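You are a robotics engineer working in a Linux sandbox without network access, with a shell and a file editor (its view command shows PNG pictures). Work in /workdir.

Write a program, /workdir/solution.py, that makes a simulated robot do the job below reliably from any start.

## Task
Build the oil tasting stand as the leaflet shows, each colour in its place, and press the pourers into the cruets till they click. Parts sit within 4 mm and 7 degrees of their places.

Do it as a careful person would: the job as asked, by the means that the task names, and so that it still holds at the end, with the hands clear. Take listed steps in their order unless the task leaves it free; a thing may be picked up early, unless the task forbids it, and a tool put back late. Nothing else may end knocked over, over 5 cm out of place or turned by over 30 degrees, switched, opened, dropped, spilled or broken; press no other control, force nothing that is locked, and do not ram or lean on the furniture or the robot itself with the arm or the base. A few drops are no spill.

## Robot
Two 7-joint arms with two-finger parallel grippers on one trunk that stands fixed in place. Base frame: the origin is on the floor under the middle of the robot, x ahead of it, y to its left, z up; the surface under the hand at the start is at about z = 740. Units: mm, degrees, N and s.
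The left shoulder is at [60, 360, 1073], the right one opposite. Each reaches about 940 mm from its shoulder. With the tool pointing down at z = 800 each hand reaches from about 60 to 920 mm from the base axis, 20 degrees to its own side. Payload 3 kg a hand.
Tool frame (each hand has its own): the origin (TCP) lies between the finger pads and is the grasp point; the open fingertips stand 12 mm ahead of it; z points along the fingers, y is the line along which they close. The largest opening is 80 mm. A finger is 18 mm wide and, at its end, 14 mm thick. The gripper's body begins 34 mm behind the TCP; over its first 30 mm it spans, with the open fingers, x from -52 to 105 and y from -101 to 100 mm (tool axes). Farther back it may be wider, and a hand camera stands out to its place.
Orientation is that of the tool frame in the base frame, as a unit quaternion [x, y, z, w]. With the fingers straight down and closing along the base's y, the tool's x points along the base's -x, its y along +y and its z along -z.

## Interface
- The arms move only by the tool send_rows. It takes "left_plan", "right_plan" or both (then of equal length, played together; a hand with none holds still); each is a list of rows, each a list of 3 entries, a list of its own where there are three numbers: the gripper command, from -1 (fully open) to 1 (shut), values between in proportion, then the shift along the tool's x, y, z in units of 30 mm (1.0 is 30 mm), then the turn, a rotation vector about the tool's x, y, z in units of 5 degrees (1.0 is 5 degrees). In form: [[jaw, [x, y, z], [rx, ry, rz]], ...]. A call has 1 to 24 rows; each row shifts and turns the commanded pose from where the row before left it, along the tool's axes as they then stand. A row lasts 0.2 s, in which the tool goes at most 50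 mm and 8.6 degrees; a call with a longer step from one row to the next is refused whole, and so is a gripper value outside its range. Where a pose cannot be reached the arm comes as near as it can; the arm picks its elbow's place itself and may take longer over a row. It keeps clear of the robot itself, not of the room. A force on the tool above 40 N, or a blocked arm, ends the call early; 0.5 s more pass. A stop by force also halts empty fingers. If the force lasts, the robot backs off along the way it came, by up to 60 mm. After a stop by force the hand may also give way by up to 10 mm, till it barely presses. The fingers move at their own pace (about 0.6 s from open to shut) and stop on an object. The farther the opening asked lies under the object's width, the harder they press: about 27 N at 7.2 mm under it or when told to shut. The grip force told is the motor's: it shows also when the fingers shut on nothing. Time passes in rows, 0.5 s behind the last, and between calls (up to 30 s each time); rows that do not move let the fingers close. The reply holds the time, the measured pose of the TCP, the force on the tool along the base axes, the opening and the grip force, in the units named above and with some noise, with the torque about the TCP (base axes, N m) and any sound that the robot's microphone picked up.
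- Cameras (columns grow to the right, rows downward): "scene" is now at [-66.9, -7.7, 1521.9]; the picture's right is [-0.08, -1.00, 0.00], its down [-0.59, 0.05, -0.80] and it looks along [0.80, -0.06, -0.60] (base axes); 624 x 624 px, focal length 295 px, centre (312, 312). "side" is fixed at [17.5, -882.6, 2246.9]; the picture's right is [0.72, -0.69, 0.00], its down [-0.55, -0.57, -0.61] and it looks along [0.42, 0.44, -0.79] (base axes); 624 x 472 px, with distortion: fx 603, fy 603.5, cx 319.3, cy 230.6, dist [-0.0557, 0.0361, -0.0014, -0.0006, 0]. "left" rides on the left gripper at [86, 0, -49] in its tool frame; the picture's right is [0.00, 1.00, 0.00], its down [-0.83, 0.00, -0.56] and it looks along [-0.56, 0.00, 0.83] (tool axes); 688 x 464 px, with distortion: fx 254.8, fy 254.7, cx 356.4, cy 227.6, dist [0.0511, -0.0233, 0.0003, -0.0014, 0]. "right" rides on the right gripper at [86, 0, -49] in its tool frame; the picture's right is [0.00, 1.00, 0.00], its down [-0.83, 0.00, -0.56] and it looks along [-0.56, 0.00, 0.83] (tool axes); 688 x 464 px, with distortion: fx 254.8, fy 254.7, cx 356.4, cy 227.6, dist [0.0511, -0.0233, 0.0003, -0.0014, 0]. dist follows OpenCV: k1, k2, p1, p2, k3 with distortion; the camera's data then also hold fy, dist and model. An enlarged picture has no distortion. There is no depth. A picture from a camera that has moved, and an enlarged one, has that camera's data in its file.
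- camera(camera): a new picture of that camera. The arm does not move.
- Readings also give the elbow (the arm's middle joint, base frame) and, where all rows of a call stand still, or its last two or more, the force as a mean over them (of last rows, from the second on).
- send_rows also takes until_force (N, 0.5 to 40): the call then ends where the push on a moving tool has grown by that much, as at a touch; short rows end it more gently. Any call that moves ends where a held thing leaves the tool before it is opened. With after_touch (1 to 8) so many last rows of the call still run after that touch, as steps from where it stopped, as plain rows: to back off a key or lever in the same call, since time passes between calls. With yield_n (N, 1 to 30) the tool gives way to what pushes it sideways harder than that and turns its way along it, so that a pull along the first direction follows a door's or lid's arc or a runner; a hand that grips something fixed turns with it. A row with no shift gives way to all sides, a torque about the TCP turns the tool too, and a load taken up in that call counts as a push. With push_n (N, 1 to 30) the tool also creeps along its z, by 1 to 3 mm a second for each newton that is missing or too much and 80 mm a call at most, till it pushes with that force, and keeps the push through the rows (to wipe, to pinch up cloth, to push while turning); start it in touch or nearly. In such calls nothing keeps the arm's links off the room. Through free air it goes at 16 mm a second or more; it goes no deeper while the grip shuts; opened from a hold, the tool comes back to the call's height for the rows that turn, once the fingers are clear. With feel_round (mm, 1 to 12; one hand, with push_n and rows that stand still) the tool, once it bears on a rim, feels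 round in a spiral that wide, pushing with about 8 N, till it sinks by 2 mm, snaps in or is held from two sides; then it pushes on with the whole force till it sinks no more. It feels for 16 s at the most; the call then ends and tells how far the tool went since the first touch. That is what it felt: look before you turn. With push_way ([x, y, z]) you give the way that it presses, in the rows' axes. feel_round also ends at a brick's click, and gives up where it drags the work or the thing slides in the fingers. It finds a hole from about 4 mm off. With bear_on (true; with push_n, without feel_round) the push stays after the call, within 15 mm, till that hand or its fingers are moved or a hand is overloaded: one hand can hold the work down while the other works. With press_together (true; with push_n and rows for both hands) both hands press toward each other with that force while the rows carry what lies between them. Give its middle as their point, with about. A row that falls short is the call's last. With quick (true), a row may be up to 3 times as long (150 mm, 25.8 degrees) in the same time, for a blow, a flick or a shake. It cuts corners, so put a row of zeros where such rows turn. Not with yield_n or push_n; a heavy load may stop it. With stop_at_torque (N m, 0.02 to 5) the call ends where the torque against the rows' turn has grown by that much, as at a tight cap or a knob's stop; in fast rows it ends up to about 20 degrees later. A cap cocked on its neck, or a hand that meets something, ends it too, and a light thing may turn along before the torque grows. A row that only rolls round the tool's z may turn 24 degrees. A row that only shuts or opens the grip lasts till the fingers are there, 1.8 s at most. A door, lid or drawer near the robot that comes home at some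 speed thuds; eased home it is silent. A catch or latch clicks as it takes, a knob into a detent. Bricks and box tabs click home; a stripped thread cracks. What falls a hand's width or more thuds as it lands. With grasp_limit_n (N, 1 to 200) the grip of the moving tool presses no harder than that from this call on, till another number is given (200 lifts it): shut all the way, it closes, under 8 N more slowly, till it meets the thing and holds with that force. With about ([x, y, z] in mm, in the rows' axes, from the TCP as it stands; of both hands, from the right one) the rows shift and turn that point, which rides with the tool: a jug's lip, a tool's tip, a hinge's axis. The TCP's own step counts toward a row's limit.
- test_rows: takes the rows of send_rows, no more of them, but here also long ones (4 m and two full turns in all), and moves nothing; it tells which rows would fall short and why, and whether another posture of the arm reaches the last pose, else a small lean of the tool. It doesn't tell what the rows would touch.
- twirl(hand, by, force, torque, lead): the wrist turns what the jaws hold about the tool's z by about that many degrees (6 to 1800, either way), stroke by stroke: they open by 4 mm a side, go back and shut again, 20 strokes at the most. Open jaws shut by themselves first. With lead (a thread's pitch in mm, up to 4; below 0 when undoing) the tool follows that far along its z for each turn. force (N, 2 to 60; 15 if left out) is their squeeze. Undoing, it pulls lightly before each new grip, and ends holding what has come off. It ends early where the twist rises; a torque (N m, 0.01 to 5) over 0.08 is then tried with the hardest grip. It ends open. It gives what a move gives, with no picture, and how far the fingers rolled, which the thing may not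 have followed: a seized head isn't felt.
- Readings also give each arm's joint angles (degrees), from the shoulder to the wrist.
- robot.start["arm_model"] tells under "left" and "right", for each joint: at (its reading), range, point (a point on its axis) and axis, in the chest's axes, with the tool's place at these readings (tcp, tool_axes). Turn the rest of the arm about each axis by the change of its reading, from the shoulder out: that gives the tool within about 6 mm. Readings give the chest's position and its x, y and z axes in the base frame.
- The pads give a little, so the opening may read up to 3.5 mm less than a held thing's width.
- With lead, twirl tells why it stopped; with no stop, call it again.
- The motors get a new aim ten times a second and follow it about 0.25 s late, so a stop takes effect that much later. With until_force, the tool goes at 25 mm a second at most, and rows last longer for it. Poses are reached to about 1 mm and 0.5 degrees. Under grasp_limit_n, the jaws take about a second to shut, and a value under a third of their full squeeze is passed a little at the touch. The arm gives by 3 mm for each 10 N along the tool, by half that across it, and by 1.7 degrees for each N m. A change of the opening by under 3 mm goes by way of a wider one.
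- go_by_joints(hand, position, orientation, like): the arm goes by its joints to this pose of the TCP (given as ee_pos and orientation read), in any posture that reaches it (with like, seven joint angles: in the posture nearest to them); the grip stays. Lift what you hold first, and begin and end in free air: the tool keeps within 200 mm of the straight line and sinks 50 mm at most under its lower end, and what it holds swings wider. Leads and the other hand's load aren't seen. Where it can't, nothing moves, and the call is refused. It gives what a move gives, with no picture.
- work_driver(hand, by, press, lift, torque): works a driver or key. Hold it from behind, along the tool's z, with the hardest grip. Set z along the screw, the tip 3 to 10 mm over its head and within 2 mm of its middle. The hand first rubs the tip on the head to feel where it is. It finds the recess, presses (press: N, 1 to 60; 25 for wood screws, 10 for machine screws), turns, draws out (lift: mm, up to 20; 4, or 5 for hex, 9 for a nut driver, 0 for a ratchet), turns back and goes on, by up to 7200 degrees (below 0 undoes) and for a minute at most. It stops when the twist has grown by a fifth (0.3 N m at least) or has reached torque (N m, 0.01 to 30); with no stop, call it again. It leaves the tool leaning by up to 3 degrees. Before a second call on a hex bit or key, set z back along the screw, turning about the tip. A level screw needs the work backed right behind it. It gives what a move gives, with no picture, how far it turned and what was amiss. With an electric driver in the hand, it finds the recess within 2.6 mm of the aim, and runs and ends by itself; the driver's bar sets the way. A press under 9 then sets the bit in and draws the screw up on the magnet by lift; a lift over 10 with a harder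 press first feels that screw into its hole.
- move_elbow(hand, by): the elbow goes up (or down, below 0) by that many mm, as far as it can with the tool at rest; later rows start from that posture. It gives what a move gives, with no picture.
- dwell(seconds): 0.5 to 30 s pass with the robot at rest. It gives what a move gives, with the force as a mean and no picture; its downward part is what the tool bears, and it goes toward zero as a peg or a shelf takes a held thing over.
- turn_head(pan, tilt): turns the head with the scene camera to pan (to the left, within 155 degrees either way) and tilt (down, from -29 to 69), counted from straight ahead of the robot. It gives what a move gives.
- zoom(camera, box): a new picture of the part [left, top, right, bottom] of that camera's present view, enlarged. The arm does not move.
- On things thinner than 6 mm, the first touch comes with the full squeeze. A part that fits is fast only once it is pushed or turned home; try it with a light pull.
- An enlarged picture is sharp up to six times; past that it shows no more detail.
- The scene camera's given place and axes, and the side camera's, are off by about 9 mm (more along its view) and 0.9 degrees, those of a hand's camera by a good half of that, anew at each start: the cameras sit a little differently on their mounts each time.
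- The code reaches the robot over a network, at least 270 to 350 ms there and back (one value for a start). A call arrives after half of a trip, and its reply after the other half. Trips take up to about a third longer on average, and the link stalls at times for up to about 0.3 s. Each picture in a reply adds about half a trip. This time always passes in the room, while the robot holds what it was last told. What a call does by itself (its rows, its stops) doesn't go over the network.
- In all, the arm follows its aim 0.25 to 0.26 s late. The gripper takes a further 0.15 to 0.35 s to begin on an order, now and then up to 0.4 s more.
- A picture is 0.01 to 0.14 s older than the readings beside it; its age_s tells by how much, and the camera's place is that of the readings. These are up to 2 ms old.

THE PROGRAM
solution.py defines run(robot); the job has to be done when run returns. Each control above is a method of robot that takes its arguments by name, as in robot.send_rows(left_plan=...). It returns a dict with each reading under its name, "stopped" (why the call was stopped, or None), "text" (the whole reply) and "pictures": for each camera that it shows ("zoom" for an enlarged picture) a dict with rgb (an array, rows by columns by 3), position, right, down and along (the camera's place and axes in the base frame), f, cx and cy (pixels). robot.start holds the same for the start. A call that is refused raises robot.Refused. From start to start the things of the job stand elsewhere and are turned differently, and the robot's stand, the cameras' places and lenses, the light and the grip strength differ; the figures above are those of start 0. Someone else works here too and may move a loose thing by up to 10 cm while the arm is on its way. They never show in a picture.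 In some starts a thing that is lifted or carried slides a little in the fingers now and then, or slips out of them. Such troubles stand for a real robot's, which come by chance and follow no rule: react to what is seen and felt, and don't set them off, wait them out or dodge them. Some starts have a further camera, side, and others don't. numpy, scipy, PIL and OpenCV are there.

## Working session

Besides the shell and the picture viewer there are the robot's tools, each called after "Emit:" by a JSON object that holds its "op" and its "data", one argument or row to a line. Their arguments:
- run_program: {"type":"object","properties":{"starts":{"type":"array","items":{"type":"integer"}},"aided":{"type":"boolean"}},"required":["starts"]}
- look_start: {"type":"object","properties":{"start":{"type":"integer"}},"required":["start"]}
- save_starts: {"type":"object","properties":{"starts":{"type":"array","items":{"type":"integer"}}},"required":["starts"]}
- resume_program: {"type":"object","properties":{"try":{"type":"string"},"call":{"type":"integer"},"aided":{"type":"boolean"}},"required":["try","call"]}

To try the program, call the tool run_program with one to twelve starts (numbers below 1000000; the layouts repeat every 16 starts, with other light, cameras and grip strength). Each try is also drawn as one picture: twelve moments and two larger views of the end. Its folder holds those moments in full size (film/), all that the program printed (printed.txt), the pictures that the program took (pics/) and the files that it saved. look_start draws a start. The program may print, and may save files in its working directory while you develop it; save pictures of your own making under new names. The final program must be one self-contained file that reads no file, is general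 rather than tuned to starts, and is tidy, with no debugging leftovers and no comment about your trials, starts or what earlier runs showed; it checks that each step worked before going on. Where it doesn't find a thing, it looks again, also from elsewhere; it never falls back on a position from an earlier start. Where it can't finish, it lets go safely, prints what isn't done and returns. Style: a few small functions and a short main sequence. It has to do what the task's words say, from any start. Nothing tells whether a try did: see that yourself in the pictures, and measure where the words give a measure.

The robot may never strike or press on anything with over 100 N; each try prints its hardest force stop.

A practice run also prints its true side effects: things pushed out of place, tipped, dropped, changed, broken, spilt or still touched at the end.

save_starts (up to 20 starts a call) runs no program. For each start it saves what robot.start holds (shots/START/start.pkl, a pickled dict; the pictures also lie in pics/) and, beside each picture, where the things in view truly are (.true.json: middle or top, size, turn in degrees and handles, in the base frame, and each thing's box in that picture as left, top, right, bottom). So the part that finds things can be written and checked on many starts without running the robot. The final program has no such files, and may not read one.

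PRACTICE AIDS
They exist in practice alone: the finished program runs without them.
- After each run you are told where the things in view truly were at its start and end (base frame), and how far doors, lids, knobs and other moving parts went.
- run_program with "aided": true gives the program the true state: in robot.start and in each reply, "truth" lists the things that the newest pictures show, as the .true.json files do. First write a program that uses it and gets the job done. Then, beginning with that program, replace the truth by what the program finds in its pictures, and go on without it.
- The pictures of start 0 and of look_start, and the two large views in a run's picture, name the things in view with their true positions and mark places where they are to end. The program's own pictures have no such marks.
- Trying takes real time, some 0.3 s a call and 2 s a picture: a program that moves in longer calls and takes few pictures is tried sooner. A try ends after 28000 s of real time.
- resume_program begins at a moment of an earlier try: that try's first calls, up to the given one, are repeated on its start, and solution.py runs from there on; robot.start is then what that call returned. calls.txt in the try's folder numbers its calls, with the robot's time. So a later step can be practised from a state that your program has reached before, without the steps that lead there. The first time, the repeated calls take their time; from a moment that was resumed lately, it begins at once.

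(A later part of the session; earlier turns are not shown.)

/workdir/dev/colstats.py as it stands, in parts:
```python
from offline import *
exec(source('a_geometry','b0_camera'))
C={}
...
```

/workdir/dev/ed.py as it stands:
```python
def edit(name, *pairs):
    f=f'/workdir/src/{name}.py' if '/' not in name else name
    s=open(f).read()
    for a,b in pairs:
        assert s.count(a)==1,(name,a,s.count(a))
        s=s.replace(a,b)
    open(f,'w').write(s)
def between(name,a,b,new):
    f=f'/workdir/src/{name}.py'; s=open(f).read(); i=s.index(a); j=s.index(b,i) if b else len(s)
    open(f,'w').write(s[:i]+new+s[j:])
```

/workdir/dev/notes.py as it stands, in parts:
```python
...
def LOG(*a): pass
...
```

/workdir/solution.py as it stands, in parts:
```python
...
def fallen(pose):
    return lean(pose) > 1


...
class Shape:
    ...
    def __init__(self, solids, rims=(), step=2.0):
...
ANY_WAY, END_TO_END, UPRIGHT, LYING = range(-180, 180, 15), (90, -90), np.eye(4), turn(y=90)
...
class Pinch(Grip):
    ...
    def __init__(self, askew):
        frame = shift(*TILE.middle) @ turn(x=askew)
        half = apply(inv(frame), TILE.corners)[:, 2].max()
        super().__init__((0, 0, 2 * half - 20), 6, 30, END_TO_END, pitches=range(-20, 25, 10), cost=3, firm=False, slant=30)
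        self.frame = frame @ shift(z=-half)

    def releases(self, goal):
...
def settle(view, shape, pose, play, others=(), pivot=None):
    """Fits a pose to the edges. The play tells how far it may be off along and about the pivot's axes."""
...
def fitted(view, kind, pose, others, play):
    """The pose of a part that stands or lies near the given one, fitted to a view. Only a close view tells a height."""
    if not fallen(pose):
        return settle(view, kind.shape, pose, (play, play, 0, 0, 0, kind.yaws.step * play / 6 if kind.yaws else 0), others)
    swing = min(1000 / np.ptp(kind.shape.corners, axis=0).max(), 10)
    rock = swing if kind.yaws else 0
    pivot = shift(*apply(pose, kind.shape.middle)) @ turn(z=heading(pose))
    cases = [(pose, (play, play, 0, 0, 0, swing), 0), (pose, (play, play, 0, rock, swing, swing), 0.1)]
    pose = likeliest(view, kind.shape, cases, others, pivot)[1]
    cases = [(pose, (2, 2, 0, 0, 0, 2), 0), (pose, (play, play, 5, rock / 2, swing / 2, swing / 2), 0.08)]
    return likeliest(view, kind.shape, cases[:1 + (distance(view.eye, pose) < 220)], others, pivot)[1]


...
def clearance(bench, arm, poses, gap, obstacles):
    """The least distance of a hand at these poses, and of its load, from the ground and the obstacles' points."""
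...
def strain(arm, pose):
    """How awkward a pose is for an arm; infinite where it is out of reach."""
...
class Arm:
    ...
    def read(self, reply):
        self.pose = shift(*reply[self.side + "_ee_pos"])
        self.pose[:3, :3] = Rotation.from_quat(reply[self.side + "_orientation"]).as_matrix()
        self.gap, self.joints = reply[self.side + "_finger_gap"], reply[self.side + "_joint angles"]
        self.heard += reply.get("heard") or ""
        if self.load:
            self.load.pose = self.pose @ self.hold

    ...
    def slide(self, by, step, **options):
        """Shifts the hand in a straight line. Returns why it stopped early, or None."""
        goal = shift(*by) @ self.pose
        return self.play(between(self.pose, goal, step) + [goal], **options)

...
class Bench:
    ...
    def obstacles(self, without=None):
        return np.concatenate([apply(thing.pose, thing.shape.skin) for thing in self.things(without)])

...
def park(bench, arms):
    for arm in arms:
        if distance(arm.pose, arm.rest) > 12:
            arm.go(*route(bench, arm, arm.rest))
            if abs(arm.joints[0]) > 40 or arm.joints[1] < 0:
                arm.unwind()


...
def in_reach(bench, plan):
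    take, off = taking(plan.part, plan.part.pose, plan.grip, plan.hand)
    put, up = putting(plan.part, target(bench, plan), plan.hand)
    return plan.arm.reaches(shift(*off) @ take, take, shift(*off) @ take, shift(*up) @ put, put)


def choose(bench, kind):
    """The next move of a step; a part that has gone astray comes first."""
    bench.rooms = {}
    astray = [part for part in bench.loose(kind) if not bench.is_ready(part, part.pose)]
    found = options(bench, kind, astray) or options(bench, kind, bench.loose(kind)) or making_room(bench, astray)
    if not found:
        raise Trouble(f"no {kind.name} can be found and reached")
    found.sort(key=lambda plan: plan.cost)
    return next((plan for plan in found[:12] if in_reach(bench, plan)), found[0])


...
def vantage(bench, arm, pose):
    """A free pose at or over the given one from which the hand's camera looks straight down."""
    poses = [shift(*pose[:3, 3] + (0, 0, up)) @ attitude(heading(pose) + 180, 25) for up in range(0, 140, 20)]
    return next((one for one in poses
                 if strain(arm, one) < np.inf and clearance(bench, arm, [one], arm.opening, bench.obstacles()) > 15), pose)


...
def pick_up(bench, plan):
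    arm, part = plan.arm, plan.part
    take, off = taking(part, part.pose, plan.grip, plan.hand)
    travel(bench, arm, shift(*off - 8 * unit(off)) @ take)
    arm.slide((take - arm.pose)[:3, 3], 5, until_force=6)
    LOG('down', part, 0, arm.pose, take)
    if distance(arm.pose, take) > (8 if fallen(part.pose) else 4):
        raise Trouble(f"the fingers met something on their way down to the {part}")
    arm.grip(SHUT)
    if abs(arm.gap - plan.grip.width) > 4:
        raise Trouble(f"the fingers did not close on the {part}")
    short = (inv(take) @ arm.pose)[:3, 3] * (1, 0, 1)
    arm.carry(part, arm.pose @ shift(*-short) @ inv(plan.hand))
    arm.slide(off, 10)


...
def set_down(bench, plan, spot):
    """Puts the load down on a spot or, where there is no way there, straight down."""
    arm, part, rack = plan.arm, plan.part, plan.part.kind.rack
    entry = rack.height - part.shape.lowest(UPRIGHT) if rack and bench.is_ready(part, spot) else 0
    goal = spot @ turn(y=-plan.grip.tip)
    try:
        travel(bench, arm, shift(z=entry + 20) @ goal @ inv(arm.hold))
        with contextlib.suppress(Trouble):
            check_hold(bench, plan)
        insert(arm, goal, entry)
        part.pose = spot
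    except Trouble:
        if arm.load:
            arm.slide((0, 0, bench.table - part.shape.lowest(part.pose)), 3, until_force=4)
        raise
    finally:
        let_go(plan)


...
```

View /workdir/v/a.png

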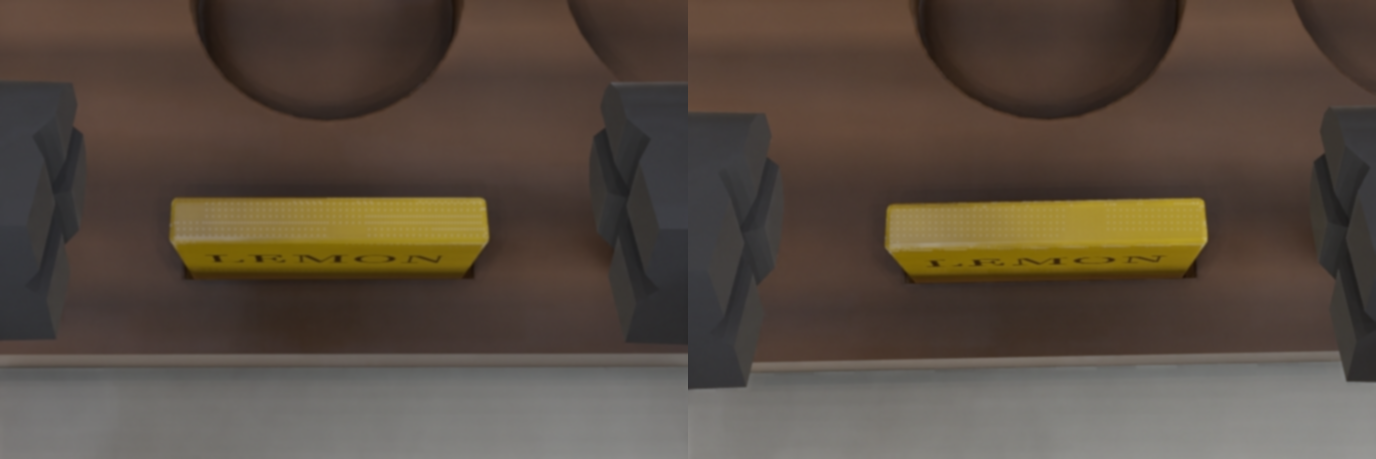

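```bash
cd /workdir; export OMP_NUM_THREADS=1 OPENBLAS_NUM_THREADS=1; cp -r src runs/src_026; cat > /tmp/e1.py <<'E'
from ed import *
edit('f_job',('''    return next((plan for plan in found[:12] if in_reach(bench, plan)), found[0])
''','''    for _ in range(2):
        for plan in found[:12]:
            if in_reach(bench, plan):
                return plan
        park(bench, bench.arms)
    return found[0]
'''),
("arm.slide((take - arm.pose)[:3, 3], 5, until_force=6)","arm.slide((take - arm.pose)[:3, 3], 2.5 if fallen(part.pose) else 5, until_force=6)"))
E
cd dev; PYTHONPATH=. python3 /tmp/e1.py; cd ..
cat > final.sh <<'E'
#!/bin/sh
# final build: the program alone
cd /workdir && cat src/*.py | grep -v '^ *LOG(' > solution.py && python3 -m py_compile solution.py && wc -l solution.py
E
chmod +x final.sh; ./final.sh; grep -n "LOG\|truth\|pickle\|open(" solution.py; awk 'length>122{print FILENAME": "FNR": "length}' solution.py; python3 -m pyflakes solution.py 2>&1 | head; cat dev/record.py; python3 dev/notes.py "
n=(26,716); L=load(n)
for i in range(184,192): print(i,L[i][0],{k:(len(v) if 'plan' in k else v) for k,v in L[i][1].items()},L[i][2].get('right_ee_pos'),L[i][2].get('right_force'))"
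```

```text
1568 solution.py
solution.py: 271: 124
solution.py: 629: 123
solution.py: 1323: 123
python3.13: No module named pyflakes


import pickle, time, traceback
np.set_printoptions(suppress=True, precision=1, linewidth=170)
NOTES, CPU_LIMIT = [], time.process_time() + 1500
def LOG(tag, thing, value, pose, expected, *more):
    NOTES.append(dict(call=len(REC.log) - 1, tag=tag, name=str(thing), value=value, pose=pose, expected=expected, more=more, state=STATE()))
def STATE():
    b = BENCH[0]
    return dict(table=b.table, colours=b.colours, things=[(t.kind.name if t.kind else [k.name for k in STEPS if k.rack is t.shape], t.colour, t.pose, t.seat) for t in [b.board] + b.parts + b.fixtures],
                cams={c.name: (c.error, c.white) for c in [b.head] + [a.camera for a in b.arms]}, loads={a.side: (b.parts.index(a.load), a.hold) for a in b.arms if a.load})
BENCH = []
_init = Bench.__init__
def _init2(self, robot):
    _init(self, robot); BENCH.append(self)
Bench.__init__ = _init2
class Recorder:
    def __init__(s, robot):
        s._robot, s.start, s.Refused, s.log, s.tag, s.last = robot, robot.start, robot.Refused, [], None, robot.start
        s.log.append(('start', {}, s.strip(robot.start), None))
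    def strip(s, r):
        r = dict(r); r['pictures'] = {k: {a: b for a, b in p.items() if a != 'rgb'} for k, p in r.get('pictures', {}).items()}
        return r
    def __getattr__(s, name):
        def call(**kw):
            if time.process_time() > CPU_LIMIT: raise TimeoutError('CPU watchdog')
            r = getattr(s._robot, name)(**kw)
            s.log.append((name, kw, s.strip(r), s.tag)); s.tag = None
            if 'time_s' in r: s.last = r
            return r
        return call
_run = run
def run(robot):
    global REC
    REC = Recorder(robot); t0 = time.process_time()
    try: _run(REC)
    except Exception: print(traceback.format_exc())
    finally:
        pickle.dump(REC.log, open('log.pkl', 'wb')); pickle.dump(NOTES, open('notes.pkl', 'wb'))
        print('calls', len(REC.log), 'robot time', REC.last.get('time_s'), 'cpu', round(time.process_time() - t0))
184 send_rows {'right_plan': 5} [569.0, -469.4, 778.1] [-0.3, 0.4, -0.7]
185 zoom {'camera': 'right', 'box': [133, 154, 591, 464]} None None
186 send_rows {'right_plan': 8} [579.8, -461.5, 756.6] [-4.8, 1.7, 8.0]
187 send_rows {'right_plan': 3} [579.6, -461.6, 756.4] [-8.0, 3.4, 15.0]
188 send_rows {'right_plan': 3} [579.5, -461.7, 756.3] [-11.9, 5.6, 23.7]
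189 send_rows {'right_plan': 3} [580.3, -462.0, 756.0] [-2.7, 0.2, 3.9]
190 send_rows {'right_plan': 3} [580.1, -461.6, 755.4] [-8.8, 4.8, 21.6]
191 send_rows {'right_plan': 9, 'until_force': 5} [580.2, -461.8, 755.7] [-5.5, 3.0, 6.4]
```

```bash
cd /workdir; export OMP_NUM_THREADS=1 OPENBLAS_NUM_THREADS=1; cat > /tmp/e1.py <<'E'
from ed import *
edit('a_geometry',("        super().__init__((0, 0, 2 * half - 20), 6, 30, END_TO_END, pitches=range(-20, 25, 10), cost=3, firm=False, slant=30)\n",
"        super().__init__((0, 0, 2 * half - 20), 6, 30, END_TO_END, pitches=range(-20, 25, 10),\n                         cost=3, firm=False, slant=30)\n"))
edit('b1_view',("        return settle(view, kind.shape, pose, (play, play, 0, 0, 0, kind.yaws.step * play / 6 if kind.yaws else 0), others)\n",
"        spin = kind.yaws.step * play / 6 if kind.yaws else 0\n        return settle(view, kind.shape, pose, (play, play, 0, 0, 0, spin), others)\n"))
edit('f_job',('''    return next((one for one in poses
                 if strain(arm, one) < np.inf and clearance(bench, arm, [one], arm.opening, bench.obstacles()) > 15), pose)
''','''    return next((one for one in poses if strain(arm, one) < np.inf
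                 and clearance(bench, arm, [one], arm.opening, bench.obstacles()) > 15), pose)
'''),
('''    except Trouble:
        if plan.arm.load:
            set_down(bench, plan, origin)''','''    except Exception:
        if plan.arm.load:
            set_down(bench, plan, origin)'''))
E
cd dev; PYTHONPATH=. python3 /tmp/e1.py; cd ..; ./final.sh; python3 - <<'E'
import ast,re
s=open('/workdir/solution.py').read(); t=ast.parse(s)
names=set()
for n in ast.walk(t):
    if isinstance(n,(ast.FunctionDef,ast.ClassDef)): names.add(n.name)
    if isinstance(n,ast.Name) and isinstance(n.ctx,ast.Store): names.add(n.id)
    if isinstance(n,ast.alias): names.add((n.asname or n.name).split('.')[0])
    if isinstance(n,ast.Attribute) and isinstance(n.ctx,ast.Store): names.add(n.attr)
print([n for n in names if len(re.findall(r'\b'+n+r'\b',s))<2])
print(max(map(len,s.splitlines())))
E
cp solution.py runs/final_027.py
```

```text
1570 solution.py
['__str__']
122
```

Emit:
{"op": "run_program", "data": {
  "starts": [1104,1105,1106,1107,1108,1109,1110,1111,1112,1113,1114,1115]
}}

```text
start 1104: the program ran to its end; ended at 888 s after 483 calls; force stops 0; side effects: none; picture: runs/027_start1104/film.png
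truly, at the start (base frame, mm): oak post middle [848.0, 141.0, 782.0], turned -98.0 degrees; oak post middle [883.0, -281.0, 782.0], turned -118.0 degrees; cruet rail middle [883.0, -76.0, 757.0], turned -92.0 degrees; lemon oil cruet middle [827.0, 255.0, 797.0], turned -85.0 degrees; dipping dish middle [695.0, -300.0, 755.0], turned -79.0 degrees; lemon tile middle [740.0, -465.0, 765.0], turned -90.0 degrees; basil oil cruet middle [668.0, 295.0, 797.0], turned -106.0 degrees; dipping dish middle [572.0, -210.0, 755.0], turned -115.0 degrees; basil tile middle [640.0, -465.0, 765.0], turned -90.0 degrees; chilli oil cruet middle [836.0, 407.0, 797.0], turned -83.0 degrees; dipping dish middle [766.0, -381.0, 755.0], turned -80.0 degrees; chilli tile middle [790.0, -465.0, 765.0], turned -90.0 degrees; garlic oil cruet middle [766.0, 386.0, 797.0], turned -90.0 degrees; dipping dish middle [609.0, -314.0, 755.0], turned -100.0 degrees; garlic tile middle [690.0, -465.0, 765.0], turned -90.0 degrees; tasting sign middle [865.0, -385.0, 855.0], turned -90.0 degrees
truly, at the end (base frame, mm): oak post middle [755.0, 105.0, 792.0], turned -90.0 degrees; oak post middle [754.0, -206.0, 792.0], turned -90.0 degrees; cruet rail middle [755.0, -51.0, 821.0], turned -90.0 degrees; lemon oil cruet middle [755.0, 51.0, 821.0], turned -100.0 degrees; dipping dish middle [685.0, 52.0, 765.0], turned -49.0 degrees; lemon tile middle [639.0, 51.0, 770.0], turned -90.0 degrees; basil oil cruet middle [755.0, -17.0, 821.0], turned -121.0 degrees; dipping dish middle [685.0, -16.0, 765.0], turned -84.0 degrees; basil tile middle [638.0, -17.0, 770.0], turned -90.0 degrees; chilli oil cruet middle [754.0, -85.0, 821.0], turned -128.0 degrees; dipping dish middle [684.0, -84.0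, 765.0], turned -20.0 degrees; chilli tile middle [638.0, -84.0, 770.0], turned -90.0 degrees; garlic oil cruet middle [754.0, -153.0, 821.0], turned -135.0 degrees; dipping dish middle [686.0, -152.0, 765.0], turned -100.0 degrees; garlic tile middle [638.0, -152.0, 770.0], turned -90.0 degrees; tasting sign middle [797.0, -51.0, 860.0], turned -90.0 degrees
The stand is built.

start 1105: the program ran to its end; ended at 1007 s after 546 calls; force stops 0; side effects: none; picture: runs/027_start1105/film.png
truly, at the start (base frame, mm): oak post middle [850.0, 165.0, 782.0], turned -103.0 degrees; oak post middle [878.0, -247.0, 782.0], turned -80.0 degrees; cruet rail middle [884.0, -43.0, 757.0], turned -90.0 degrees; lemon oil cruet middle [845.0, 260.0, 797.0], turned -126.0 degrees; dipping dish middle [725.0, -289.0, 755.0], turned -111.0 degrees; lemon tile middle [740.0, -465.0, 765.0], turned -90.0 degrees; basil oil cruet middle [678.0, 304.0, 797.0], turned -60.0 degrees; dipping dish middle [622.0, -294.0, 755.0], turned -72.0 degrees; basil tile middle [640.0, -465.0, 765.0], turned -90.0 degrees; chilli oil cruet middle [833.0, 365.0, 797.0], turned -77.0 degrees; dipping dish middle [727.0, -380.0, 755.0], turned -89.0 degrees; chilli tile middle [790.0, -465.0, 765.0], turned -90.0 degrees; garlic oil cruet middle [712.0, 412.0, 797.0], turned -67.0 degrees; dipping dish middle [639.0, -378.0, 755.0], turned -104.0 degrees; garlic tile middle [690.0, -465.0, 765.0], turned -90.0 degrees; tasting sign middle [865.0, -385.0, 855.0], turned -90.0 degrees
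truly, at the end (base frame, mm): oak post middle [755.0, 105.0, 792.0], turned -90.0 degrees; oak post middle [755.0, -206.0, 792.0], turned -90.0 degrees; cruet rail middle [754.0, -50.0, 821.0], turned -90.0 degrees; lemon oil cruet middle [754.0, 53.0, 821.0], turned -142.0 degrees; dipping dish middle [684.0, 53.0, 765.0], turned -80.0 degrees; lemon tile middle [638.0, 52.0, 770.0], turned -90.0 degrees; basil oil cruet middle [755.0, -16.0, 821.0], turned -76.0 degrees; dipping dish middle [685.0, -15.0, 765.0], turned -42.0 degrees; basil tile middle [638.0, -16.0, 770.0], turned -90.0 degrees; chilli oil cruet middle [755.0, -84.0, 821.0], turned -108.0 degrees; dipping dish middle [685.0, -84.0, 765.0], turned -15.0 degrees; chilli tile middle [638.0, -84.0, 770.0], turned -90.0 degrees; garlic oil cruet middle [753.0, -152.0, 821.0], turned -112.0 degrees; dipping dish middle [684.0, -152.0, 765.0], turned -74.0 degrees; garlic tile middle [638.0, -153.0, 770.0], turned -90.0 degrees; tasting sign middle [797.0, -50.0, 860.0], turned -91.0 degrees
The stand is built.

start 1106: the program ran to its end; ended at 1011 s after 548 calls; force stops 0; side effects: none; picture: runs/027_start1106/film.png
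truly, at the start (base frame, mm): oak post middle [829.0, 190.0, 782.0], turned -76.0 degrees; oak post middle [831.0, -287.0, 782.0], turned -115.0 degrees; cruet rail middle [886.0, -80.0, 757.0], turned -92.0 degrees; lemon oil cruet middle [940.0, 288.0, 797.0], turned -96.0 degrees; dipping dish middle [741.0, -303.0, 755.0], turned -107.0 degrees; lemon tile middle [740.0, -465.0, 765.0], turned -90.0 degrees; basil oil cruet middle [821.0, 281.0, 797.0], turned -76.0 degrees; dipping dish middle [655.0, -304.0, 755.0], turned -120.0 degrees; basil tile middle [640.0, -465.0, 765.0], turned -90.0 degrees; chilli oil cruet middle [838.0, 389.0, 797.0], turned -118.0 degrees; dipping dish middle [801.0, -382.0, 755.0], turned -75.0 degrees; chilli tile middle [790.0, -465.0, 765.0], turned -90.0 degrees; garlic oil cruet middle [628.0, 255.0, 797.0], turned -102.0 degrees; dipping dish middle [608.0, -385.0, 755.0], turned -86.0 degrees; garlic tile middle [690.0, -465.0, 765.0], turned -90.0 degrees; tasting sign middle [865.0, -385.0, 855.0], turned -90.0 degrees
truly, at the end (base frame, mm): oak post middle [755.0, 105.0, 792.0], turned -90.0 degrees; oak post middle [755.0, -207.0, 792.0], turned -90.0 degrees; cruet rail middle [754.0, -51.0, 821.0], turned -90.0 degrees; lemon oil cruet middle [753.0, 51.0, 821.0], turned -111.0 degrees; dipping dish middle [684.0, 51.0, 765.0], turned -77.0 degrees; lemon tile middle [639.0, 52.0, 770.0], turned -90.0 degrees; basil oil cruet middle [755.0, -17.0, 821.0], turned -92.0 degrees; dipping dish middle [685.0, -16.0, 765.0], turned -105.0 degrees; basil tile middle [639.0, -16.0, 770.0], turned -90.0 degrees; chilli oil cruet middle [754.0, -84.0, 821.0], turned -149.0 degrees; dipping dish middle [686.0,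 -84.0, 765.0], turned -75.0 degrees; chilli tile middle [639.0, -85.0, 770.0], turned -90.0 degrees; garlic oil cruet middle [755.0, -152.0, 821.0], turned -133.0 degrees; dipping dish middle [686.0, -153.0, 765.0], turned -40.0 degrees; garlic tile middle [639.0, -153.0, 770.0], turned -90.0 degrees; tasting sign middle [798.0, -50.0, 860.0], turned -90.0 degrees
Trouble: the green cruet is no longer in the fingers.
The stand is built.

start 1107: the program ran to its end; ended at 924 s after 501 calls; force stops 0; side effects: none; picture: runs/027_start1107/film.png
truly, at the start (base frame, mm): oak post middle [837.0, 213.0, 782.0], turned -115.0 degrees; oak post middle [893.0, -275.0, 782.0], turned -108.0 degrees; cruet rail middle [892.0, -49.0, 757.0], turned -89.0 degrees; lemon oil cruet middle [921.0, 269.0, 797.0], turned -117.0 degrees; dipping dish middle [750.0, -303.0, 755.0], turned -61.0 degrees; lemon tile middle [740.0, -465.0, 765.0], turned -90.0 degrees; basil oil cruet middle [757.0, 285.0, 797.0], turned -103.0 degrees; dipping dish middle [662.0, -292.0, 755.0], turned -119.0 degrees; basil tile middle [640.0, -465.0, 765.0], turned -90.0 degrees; chilli oil cruet middle [833.0, 324.0, 797.0], turned -104.0 degrees; dipping dish middle [732.0, -397.0, 755.0], turned -112.0 degrees; chilli tile middle [790.0, -465.0, 765.0], turned -90.0 degrees; garlic oil cruet middle [674.0, 300.0, 797.0], turned -129.0 degrees; dipping dish middle [574.0, -385.0, 755.0], turned -119.0 degrees; garlic tile middle [690.0, -465.0, 765.0], turned -90.0 degrees; tasting sign middle [865.0, -385.0, 855.0], turned -90.0 degrees
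truly, at the end (base frame, mm): oak post middle [755.0, 106.0, 792.0], turned -90.0 degrees; oak post middle [755.0, -206.0, 792.0], turned -90.0 degrees; cruet rail middle [755.0, -50.0, 821.0], turned -90.0 degrees; lemon oil cruet middle [754.0, 52.0, 821.0], turned -128.0 degrees; dipping dish middle [684.0, 52.0, 765.0], turned -32.0 degrees; lemon tile middle [639.0, 52.0, 770.0], turned -90.0 degrees; basil oil cruet middle [754.0, -17.0, 821.0], turned -118.0 degrees; dipping dish middle [685.0, -16.0, 765.0], turned -89.0 degrees; basil tile middle [639.0, -17.0, 770.0], turned -90.0 degrees; chilli oil cruet middle [754.0, -84.0, 821.0], turned -119.0 degrees; dipping dish middle [685.0, -83.0, 765.0], turned -7.0 degrees; chilli tile middle [639.0, -84.0, 770.0], turned -90.0 degrees; garlic oil cruet middle [754.0, -151.0, 821.0], turned -159.0 degrees; dipping dish middle [685.0, -151.0, 765.0], turned -105.0 degrees; garlic tile middle [639.0, -152.0, 770.0], turned -90.0 degrees; tasting sign middle [798.0, -50.0, 860.0], turned -91.0 degrees
Trouble: the fingers met something on their way down to the steel pourer.
The stand is built.

start 1108: the program ran to its end; ended at 616 s after 310 calls; force stops 0; side effects: none; picture: runs/027_start1108/film.png
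truly, at the start (base frame, mm): oak post middle [900.0, 145.0, 782.0], turned -70.0 degrees; oak post middle [820.0, -312.0, 782.0], turned -100.0 degrees; cruet rail middle [869.0, -70.0, 757.0], turned -92.0 degrees; lemon oil cruet middle [901.0, 247.0, 797.0], turned -76.0 degrees; dipping dish middle [725.0, -281.0, 755.0], turned -53.0 degrees; lemon tile middle [740.0, -465.0, 765.0], turned -90.0 degrees; basil oil cruet middle [831.0, 283.0, 797.0], turned -75.0 degrees; dipping dish middle [557.0, -252.0, 755.0], turned -91.0 degrees; basil tile middle [640.0, -465.0, 765.0], turned -90.0 degrees; chilli oil cruet middle [749.0, 284.0, 797.0], turned -101.0 degrees; dipping dish middle [707.0, -380.0, 755.0], turned -79.0 degrees; chilli tile middle [790.0, -465.0, 765.0], turned -90.0 degrees; garlic oil cruet middle [758.0, 385.0, 797.0], turned -97.0 degrees; dipping dish middle [579.0, -370.0, 755.0], turned -100.0 degrees; garlic tile middle [690.0, -465.0, 765.0], turned -90.0 degrees; tasting sign middle [865.0, -385.0, 855.0], turned -90.0 degrees
truly, at the end (base frame, mm): oak post middle [939.0, 160.0, 781.0], turned -64.0 degrees; oak post middle [754.0, -206.0, 792.0], turned -90.0 degrees; cruet rail middle [869.0, -70.0, 757.0], turned -92.0 degrees; lemon oil cruet middle [901.0, 247.0, 797.0], turned -76.0 degrees; dipping dish middle [684.0, 51.0, 765.0], turned -34.0 degrees; lemon tile middle [638.0, 51.0, 770.0], turned -90.0 degrees; basil oil cruet middle [831.0, 283.0, 797.0], turned -75.0 degrees; dipping dish middle [685.0, -17.0, 765.0], turned -61.0 degrees; basil tile middle [639.0, -16.0, 770.0], turned -90.0 degrees; chilli oil cruet middle [749.0, 284.0, 797.0], turned -101.0 degrees; dipping dish middle [685.0, -85.0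, 765.0], turned -19.0 degrees; chilli tile middle [638.0, -84.0, 770.0], turned -90.0 degrees; garlic oil cruet middle [758.0, 385.0, 797.0], turned -97.0 degrees; dipping dish middle [684.0, -151.0, 765.0], turned -70.0 degrees; garlic tile middle [638.0, -152.0, 770.0], turned -90.0 degrees; tasting sign middle [865.0, -385.0, 855.0], turned -90.0 degrees
Trouble: the yellow dish is no longer in the fingers.
Trouble: the oak post is no longer in the fingers.
Trouble: no post can be found and reached.
Trouble: no post can be found and reached.
Giving up: the post step cannot be finished.
Not done: oak post, oak rail, yellow cruet, green cruet, red cruet, blue cruet, steel pourer, steel pourer, steel pourer, steel pourer, slate sign.

start 1109: the program ran to its end; ended at 881 s after 484 calls; force stops 0; side effects: none; picture: runs/027_start1109/film.png
truly, at the start (base frame, mm): oak post middle [830.0, 179.0, 782.0], turned -76.0 degrees; oak post middle [860.0, -269.0, 782.0], turned -102.0 degrees; cruet rail middle [867.0, -64.0, 757.0], turned -90.0 degrees; lemon oil cruet middle [926.0, 230.0, 797.0], turned -99.0 degrees; dipping dish middle [797.0, -299.0, 755.0], turned -113.0 degrees; lemon tile middle [740.0, -465.0, 765.0], turned -90.0 degrees; basil oil cruet middle [856.0, 247.0, 797.0], turned -115.0 degrees; dipping dish middle [656.0, -272.0, 755.0], turned -88.0 degrees; basil tile middle [640.0, -465.0, 765.0], turned -90.0 degrees; chilli oil cruet middle [777.0, 250.0, 797.0], turned -68.0 degrees; dipping dish middle [721.0, -378.0, 755.0], turned -106.0 degrees; chilli tile middle [790.0, -465.0, 765.0], turned -90.0 degrees; garlic oil cruet middle [703.0, 367.0, 797.0], turned -79.0 degrees; dipping dish middle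 [617.0, -367.0, 755.0], turned -59.0 degrees; garlic tile middle [690.0, -465.0, 765.0], turned -90.0 degrees; tasting sign middle [865.0, -385.0, 855.0], turned -90.0 degrees
truly, at the end (base frame, mm): oak post middle [755.0, 106.0, 792.0], turned -90.0 degrees; oak post middle [755.0, -206.0, 792.0], turned -90.0 degrees; cruet rail middle [754.0, -51.0, 821.0], turned -90.0 degrees; lemon oil cruet middle [754.0, 50.0, 821.0], turned -115.0 degrees; dipping dish middle [685.0, 53.0, 765.0], turned -82.0 degrees; lemon tile middle [639.0, 52.0, 770.0], turned -90.0 degrees; basil oil cruet middle [755.0, -16.0, 821.0], turned -128.0 degrees; dipping dish middle [685.0, -16.0, 765.0], turned 3.0 degrees; basil tile middle [639.0, -16.0, 770.0], turned -90.0 degrees; chilli oil cruet middle [755.0, -84.0, 821.0], turned -98.0 degrees; dipping dish middle [686.0, -84.0, 765.0], turned -66.0 degrees; chilli tile middle [639.0, -84.0, 770.0], turned -90.0 degrees; garlic oil cruet middle [753.0, -151.0, 821.0], turned -124.0 degrees; dipping dish middle [685.0, -153.0, 765.0], turned -44.0 degrees; garlic tile middle [639.0, -152.0, 770.0], turned -90.0 degrees; tasting sign middle [798.0, -50.0, 860.0], turned -90.0 degrees
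The stand is built.

start 1110: the program ran to its end; ended at 994 s after 529 calls; force stops 0; side effects: none; picture: runs/027_start1110/film.png
truly, at the start (base frame, mm): oak post middle [802.0, 264.0, 782.0], turned -64.0 degrees; oak post middle [830.0, -263.0, 782.0], turned -115.0 degrees; cruet rail middle [875.0, -53.0, 757.0], turned -91.0 degrees; lemon oil cruet middle [899.0, 251.0, 797.0], turned -74.0 degrees; dipping dish middle [734.0, -291.0, 755.0], turned -119.0 degrees; lemon tile middle [740.0, -465.0, 765.0], turned -90.0 degrees; basil oil cruet middle [746.0, 289.0, 797.0], turned -93.0 degrees; dipping dish middle [578.0, -210.0, 755.0], turned -84.0 degrees; basil tile middle [640.0, -465.0, 765.0], turned -90.0 degrees; chilli oil cruet middle [960.0, 350.0, 797.0], turned -101.0 degrees; dipping dish middle [717.0, -373.0, 755.0], turned -90.0 degrees; chilli tile middle [790.0, -465.0, 765.0], turned -90.0 degrees; garlic oil cruet middle [823.0, 398.0, 797.0], turned -70.0 degrees; dipping dish middle [612.0, -359.0, 755.0], turned -94.0 degrees; garlic tile middle [690.0, -465.0, 765.0], turned -90.0 degrees; tasting sign middle [865.0, -385.0, 855.0], turned -90.0 degrees
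truly, at the end (base frame, mm): oak post middle [755.0, 106.0, 792.0], turned -90.0 degrees; oak post middle [754.0, -206.0, 792.0], turned -90.0 degrees; cruet rail middle [755.0, -50.0, 821.0], turned -90.0 degrees; lemon oil cruet middle [756.0, 53.0, 821.0], turned -89.0 degrees; dipping dish middle [684.0, 52.0, 765.0], turned -89.0 degrees; lemon tile middle [638.0, 52.0, 770.0], turned -90.0 degrees; basil oil cruet middle [755.0, -17.0, 821.0], turned -111.0 degrees; dipping dish middle [684.0, -17.0, 765.0], turned -53.0 degrees; basil tile middle [639.0, -17.0, 770.0], turned -90.0 degrees; chilli oil cruet middle [755.0, -84.0, 821.0], turned -139.0 degrees; dipping dish middle [684.0, -85.0, 765.0], turned -61.0 degrees; chilli tile middle [638.0, -85.0, 770.0], turned -90.0 degrees; garlic oil cruet middle [754.0, -151.0, 821.0], turned -111.0 degrees; dipping dish middle [685.0, -152.0, 765.0], turned -77.0 degrees; garlic tile middle [639.0, -153.0, 770.0], turned -90.0 degrees; tasting sign middle [798.0, -51.0, 860.0], turned -90.0 degrees
Trouble: the blue cruet is no longer in the fingers.
The stand is built.

start 1111: the program ran to its end; ended at 941 s after 526 calls; force stops 0; side effects: none; picture: runs/027_start1111/film.png
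truly, at the start (base frame, mm): oak post middle [829.0, 181.0, 782.0], turned -66.0 degrees; oak post middle [826.0, -346.0, 782.0], turned -126.0 degrees; cruet rail middle [884.0, -73.0, 757.0], turned -90.0 degrees; lemon oil cruet middle [830.0, 263.0, 797.0], turned -78.0 degrees; dipping dish middle [723.0, -305.0, 755.0], turned -90.0 degrees; lemon tile middle [740.0, -465.0, 765.0], turned -90.0 degrees; basil oil cruet middle [725.0, 276.0, 797.0], turned -128.0 degrees; dipping dish middle [642.0, -279.0, 755.0], turned -83.0 degrees; basil tile middle [640.0, -465.0, 765.0], turned -90.0 degrees; chilli oil cruet middle [916.0, 377.0, 797.0], turned -92.0 degrees; dipping dish middle [737.0, -386.0, 755.0], turned -111.0 degrees; chilli tile middle [790.0, -465.0, 765.0], turned -90.0 degrees; garlic oil cruet middle [844.0, 360.0, 797.0], turned -69.0 degrees; dipping dish middle [566.0, -369.0, 755.0], turned -92.0 degrees; garlic tile middle [690.0, -465.0, 765.0], turned -90.0 degrees; tasting sign middle [865.0, -385.0, 855.0], turned -90.0 degrees
truly, at the end (base frame, mm): oak post middle [755.0, 106.0, 792.0], turned -90.0 degrees; oak post middle [755.0, -207.0, 792.0], turned -90.0 degrees; cruet rail middle [755.0, -51.0, 821.0], turned -90.0 degrees; lemon oil cruet middle [755.0, 52.0, 821.0], turned -93.0 degrees; dipping dish middle [686.0, 51.0, 765.0], turned -60.0 degrees; lemon tile middle [639.0, 52.0, 770.0], turned -90.0 degrees; basil oil cruet middle [754.0, -17.0, 821.0], turned -142.0 degrees; dipping dish middle [684.0, -17.0, 765.0], turned -5.0 degrees; basil tile middle [639.0, -17.0, 770.0], turned -90.0 degrees; chilli oil cruet middle [754.0, -85.0, 821.0], turned -137.0 degrees; dipping dish middle [686.0, -84.0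, 765.0], turned -36.0 degrees; chilli tile middle [639.0, -85.0, 770.0], turned -90.0 degrees; garlic oil cruet middle [756.0, -152.0, 821.0], turned -114.0 degrees; dipping dish middle [685.0, -153.0, 765.0], turned -77.0 degrees; garlic tile middle [640.0, -153.0, 770.0], turned -90.0 degrees; tasting sign middle [798.0, -51.0, 860.0], turned -90.0 degrees
The stand is built.

start 1112: the program ran to its end; ended at 586 s after 304 calls; force stops 0; side effects: none; picture: runs/027_start1112/film.png
truly, at the start (base frame, mm): oak post middle [849.0, 195.0, 782.0], turned -80.0 degrees; oak post middle [904.0, -286.0, 782.0], turned -60.0 degrees; cruet rail middle [886.0, -41.0, 757.0], turned -91.0 degrees; lemon oil cruet middle [902.0, 273.0, 797.0], turned -93.0 degrees; dipping dish middle [764.0, -296.0, 755.0], turned -91.0 degrees; lemon tile middle [740.0, -465.0, 765.0], turned -90.0 degrees; basil oil cruet middle [694.0, 298.0, 797.0], turned -114.0 degrees; dipping dish middle [648.0, -284.0, 755.0], turned -116.0 degrees; basil tile middle [640.0, -465.0, 765.0], turned -90.0 degrees; chilli oil cruet middle [803.0, 255.0, 797.0], turned -60.0 degrees; dipping dish middle [777.0, -394.0, 755.0], turned -97.0 degrees; chilli tile middle [790.0, -465.0, 765.0], turned -90.0 degrees; garlic oil cruet middle [807.0, 398.0, 797.0], turned -69.0 degrees; dipping dish middle [578.0, -412.0, 755.0], turned -102.0 degrees; garlic tile middle [690.0, -465.0, 765.0], turned -90.0 degrees; tasting sign middle [865.0, -385.0, 855.0], turned -90.0 degrees
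truly, at the end (base frame, mm): oak post middle [756.0, 107.0, 792.0], turned -91.0 degrees; oak post middle [958.0, -323.0, 752.0], turned -39.0 degrees; cruet rail middle [886.0, -41.0, 757.0], turned -91.0 degrees; lemon oil cruet middle [902.0, 273.0, 797.0], turned -93.0 degrees; dipping dish middle [686.0, 54.0, 765.0], turned -68.0 degrees; lemon tile middle [639.0, 54.0, 770.0], turned -91.0 degrees; basil oil cruet middle [694.0, 298.0, 797.0], turned -114.0 degrees; dipping dish middle [686.0, -14.0, 765.0], turned -55.0 degrees; basil tile middle [639.0, -15.0, 770.0], turned -91.0 degrees; chilli oil cruet middle [803.0, 255.0, 797.0], turned -60.0 degrees; dipping dish middle [686.0, -82.0, 765.0], turned -7.0 degrees; chilli tile middle [639.0, -82.0, 770.0], turned -90.0 degrees; garlic oil cruet middle [807.0, 398.0, 797.0], turned -69.0 degrees; dipping dish middle [686.0, -151.0, 765.0], turned -72.0 degrees; garlic tile middle [638.0, -150.0, 770.0], turned -90.0 degrees; tasting sign middle [865.0, -385.0, 855.0], turned -90.0 degrees
Trouble: the oak post is no longer in the fingers.
Trouble: no post can be found and reached.
Trouble: no post can be found and reached.
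Giving up: the post step cannot be finished.
Not done: oak post, oak rail, yellow cruet, green cruet, red cruet, blue cruet, steel pourer, steel pourer, steel pourer, steel pourer, slate sign.

start 1113: the program ran to its end; ended at 1066 s after 577 calls; force stops 0; side effects: none; picture: runs/027_start1113/film.png
truly, at the start (base frame, mm): oak post middle [822.0, 173.0, 782.0], turned -70.0 degrees; oak post middle [876.0, -281.0, 782.0], turned -64.0 degrees; cruet rail middle [878.0, -65.0, 757.0], turned -89.0 degrees; lemon oil cruet middle [944.0, 203.0, 797.0], turned -68.0 degrees; dipping dish middle [578.0, -161.0, 755.0], turned -73.0 degrees; lemon tile middle [740.0, -465.0, 765.0], turned -90.0 degrees; basil oil cruet middle [682.0, 281.0, 797.0], turned -108.0 degrees; dipping dish middle [579.0, -250.0, 755.0], turned -92.0 degrees; basil tile middle [640.0, -465.0, 765.0], turned -90.0 degrees; chilli oil cruet middle [870.0, 263.0, 797.0], turned -73.0 degrees; dipping dish middle [810.0, -374.0, 755.0], turned -93.0 degrees; chilli tile middle [790.0, -465.0, 765.0], turned -90.0 degrees; garlic oil cruet middle [700.0, 362.0, 797.0], turned -65.0 degrees; dipping dish middle [615.0, -347.0, 755.0], turned -52.0 degrees; garlic tile middle [690.0, -465.0, 765.0], turned -90.0 degrees; tasting sign middle [865.0, -385.0, 855.0], turned -90.0 degrees
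truly, at the end (base frame, mm): oak post middle [759.0, 108.0, 792.0], turned -90.0 degrees; oak post middle [759.0, -205.0, 792.0], turned -90.0 degrees; cruet rail middle [759.0, -49.0, 821.0], turned -90.0 degrees; lemon oil cruet middle [758.0, 53.0, 821.0], turned -82.0 degrees; dipping dish middle [689.0, 54.0, 765.0], turned -57.0 degrees; lemon tile middle [642.0, 53.0, 770.0], turned -90.0 degrees; basil oil cruet middle [760.0, -14.0, 821.0], turned -127.0 degrees; dipping dish middle [689.0, -15.0, 765.0], turned -77.0 degrees; basil tile middle [642.0, -15.0, 770.0], turned -90.0 degrees; chilli oil cruet middle [760.0, -82.0, 821.0], turned -98.0 degrees; dipping dish middle [689.0, -82.0, 765.0], turned -34.0 degrees; chilli tile middle [642.0, -83.0, 770.0], turned -90.0 degrees; garlic oil cruet middle [758.0, -151.0, 821.0], turned -98.0 degrees; dipping dish middle [689.0, -151.0, 765.0], turned -36.0 degrees; garlic tile middle [643.0, -151.0, 770.0], turned -90.0 degrees; tasting sign middle [802.0, -49.0, 860.0], turned -90.0 degrees
Trouble: the green cruet is no longer in the fingers.
The stand is built.

start 1114: the program ran to its end; ended at 859 s after 474 calls; force stops 0; side effects: none; picture: runs/027_start1114/film.png
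truly, at the start (base frame, mm): oak post middle [844.0, 187.0, 782.0], turned -75.0 degrees; oak post middle [825.0, -269.0, 782.0], turned -88.0 degrees; cruet rail middle [875.0, -50.0, 757.0], turned -90.0 degrees; lemon oil cruet middle [920.0, 263.0, 797.0], turned -91.0 degrees; dipping dish middle [739.0, -302.0, 755.0], turned -78.0 degrees; lemon tile middle [740.0, -465.0, 765.0], turned -90.0 degrees; basil oil cruet middle [753.0, 243.0, 797.0], turned -103.0 degrees; dipping dish middle [581.0, -196.0, 755.0], turned -80.0 degrees; basil tile middle [640.0, -465.0, 765.0], turned -90.0 degrees; chilli oil cruet middle [901.0, 336.0, 797.0], turned -118.0 degrees; dipping dish middle [617.0, -289.0, 755.0], turned -83.0 degrees; chilli tile middle [790.0, -465.0, 765.0], turned -90.0 degrees; garlic oil cruet middle [635.0, 399.0, 797.0], turned -99.0 degrees; dipping dish middle [610.0, -375.0, 755.0], turned -98.0 degrees; garlic tile middle [690.0, -465.0, 765.0], turned -90.0 degrees; tasting sign middle [865.0, -385.0, 855.0], turned -90.0 degrees
truly, at the end (base frame, mm): oak post middle [754.0, 106.0, 792.0], turned -90.0 degrees; oak post middle [754.0, -206.0, 792.0], turned -90.0 degrees; cruet rail middle [754.0, -51.0, 821.0], turned -90.0 degrees; lemon oil cruet middle [753.0, 51.0, 821.0], turned -106.0 degrees; dipping dish middle [684.0, 52.0, 765.0], turned -48.0 degrees; lemon tile middle [638.0, 52.0, 770.0], turned -90.0 degrees; basil oil cruet middle [754.0, -18.0, 821.0], turned -118.0 degrees; dipping dish middle [684.0, -15.0, 765.0], turned -65.0 degrees; basil tile middle [638.0, -15.0, 770.0], turned -90.0 degrees; chilli oil cruet middle [756.0, -85.0, 821.0], turned -147.0 degrees; dipping dish middle [684.0, -84.0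, 765.0], turned -53.0 degrees; chilli tile middle [638.0, -84.0, 770.0], turned -90.0 degrees; garlic oil cruet middle [754.0, -153.0, 821.0], turned -144.0 degrees; dipping dish middle [685.0, -151.0, 765.0], turned -83.0 degrees; garlic tile middle [638.0, -151.0, 770.0], turned -90.0 degrees; tasting sign middle [798.0, -50.0, 860.0], turned -91.0 degrees
The stand is built.

start 1115: the program ran to its end; ended at 983 s after 531 calls; force stops 0; side effects: none; picture: runs/027_start1115/film.png
truly, at the start (base frame, mm): oak post middle [852.0, 200.0, 782.0], turned -61.0 degrees; oak post middle [897.0, -264.0, 782.0], turned -104.0 degrees; cruet rail middle [887.0, -50.0, 757.0], turned -83.0 degrees; lemon oil cruet middle [847.0, 278.0, 797.0], turned -64.0 degrees; dipping dish middle [788.0, -315.0, 755.0], turned -103.0 degrees; lemon tile middle [740.0, -465.0, 765.0], turned -90.0 degrees; basil oil cruet middle [744.0, 281.0, 797.0], turned -82.0 degrees; dipping dish middle [583.0, -203.0, 755.0], turned -89.0 degrees; basil tile middle [640.0, -465.0, 765.0], turned -90.0 degrees; chilli oil cruet middle [877.0, 394.0, 797.0], turned -79.0 degrees; dipping dish middle [716.0, -394.0, 755.0], turned -121.0 degrees; chilli tile middle [790.0, -465.0, 765.0], turned -90.0 degrees; garlic oil cruet middle [761.0, 371.0, 797.0], turned -72.0 degrees; dipping dish middle [648.0, -308.0, 755.0], turned -122.0 degrees; garlic tile middle [690.0, -465.0, 765.0], turned -90.0 degrees; tasting sign middle [865.0, -385.0, 855.0], turned -90.0 degrees
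truly, at the end (base frame, mm): oak post middle [755.0, 105.0, 792.0], turned -90.0 degrees; oak post middle [755.0, -207.0, 792.0], turned -90.0 degrees; cruet rail middle [755.0, -51.0, 821.0], turned -90.0 degrees; lemon oil cruet middle [754.0, 51.0, 821.0], turned -80.0 degrees; dipping dish middle [685.0, 52.0, 765.0], turned -73.0 degrees; lemon tile middle [639.0, 52.0, 770.0], turned -90.0 degrees; basil oil cruet middle [754.0, -18.0, 821.0], turned -97.0 degrees; dipping dish middle [685.0, -16.0, 765.0], turned -59.0 degrees; basil tile middle [639.0, -16.0, 770.0], turned -90.0 degrees; chilli oil cruet middle [756.0, -85.0, 821.0], turned -110.0 degrees; dipping dish middle [685.0, -84.0, 765.0], turned -15.0 degrees; chilli tile middle [639.0, -85.0, 770.0], turned -90.0 degrees; garlic oil cruet middle [754.0, -154.0, 821.0], turned -117.0 degrees; dipping dish middle [686.0, -153.0, 765.0], turned -108.0 degrees; garlic tile middle [639.0, -153.0, 770.0], turned -90.0 degrees; tasting sign middle [798.0, -50.0, 860.0], turned -90.0 degrees
The stand is built.
```

```bash
cd /workdir; ls runs/027_start1108 runs/027_start1108/pics | head -20; ls runs/027_start1108/pics | wc -l; sed -n 1,6p runs/027_start1108/calls.txt | cut -c1-300; grep -n "left the tool" runs/027_start*/calls.txt | cut -c1-260
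```

```text
runs/027_start1108:
calls.txt
film
film.png
pics
printed.txt
solution.py

runs/027_start1108/pics:
000_left.json
000_left.png
000_right.json
000_right.png
000_scene.json
000_scene.png
000_side.json
000_side.png
002_scene.json
002_scene.png
009_zoom.json
150
1 1.3 s turn_head
2 1.6 s camera
3 7.3 s go_by_joints
4 8.8 s send_rows
5 14.4 s go_by_joints
6 15.9 s send_rows
```

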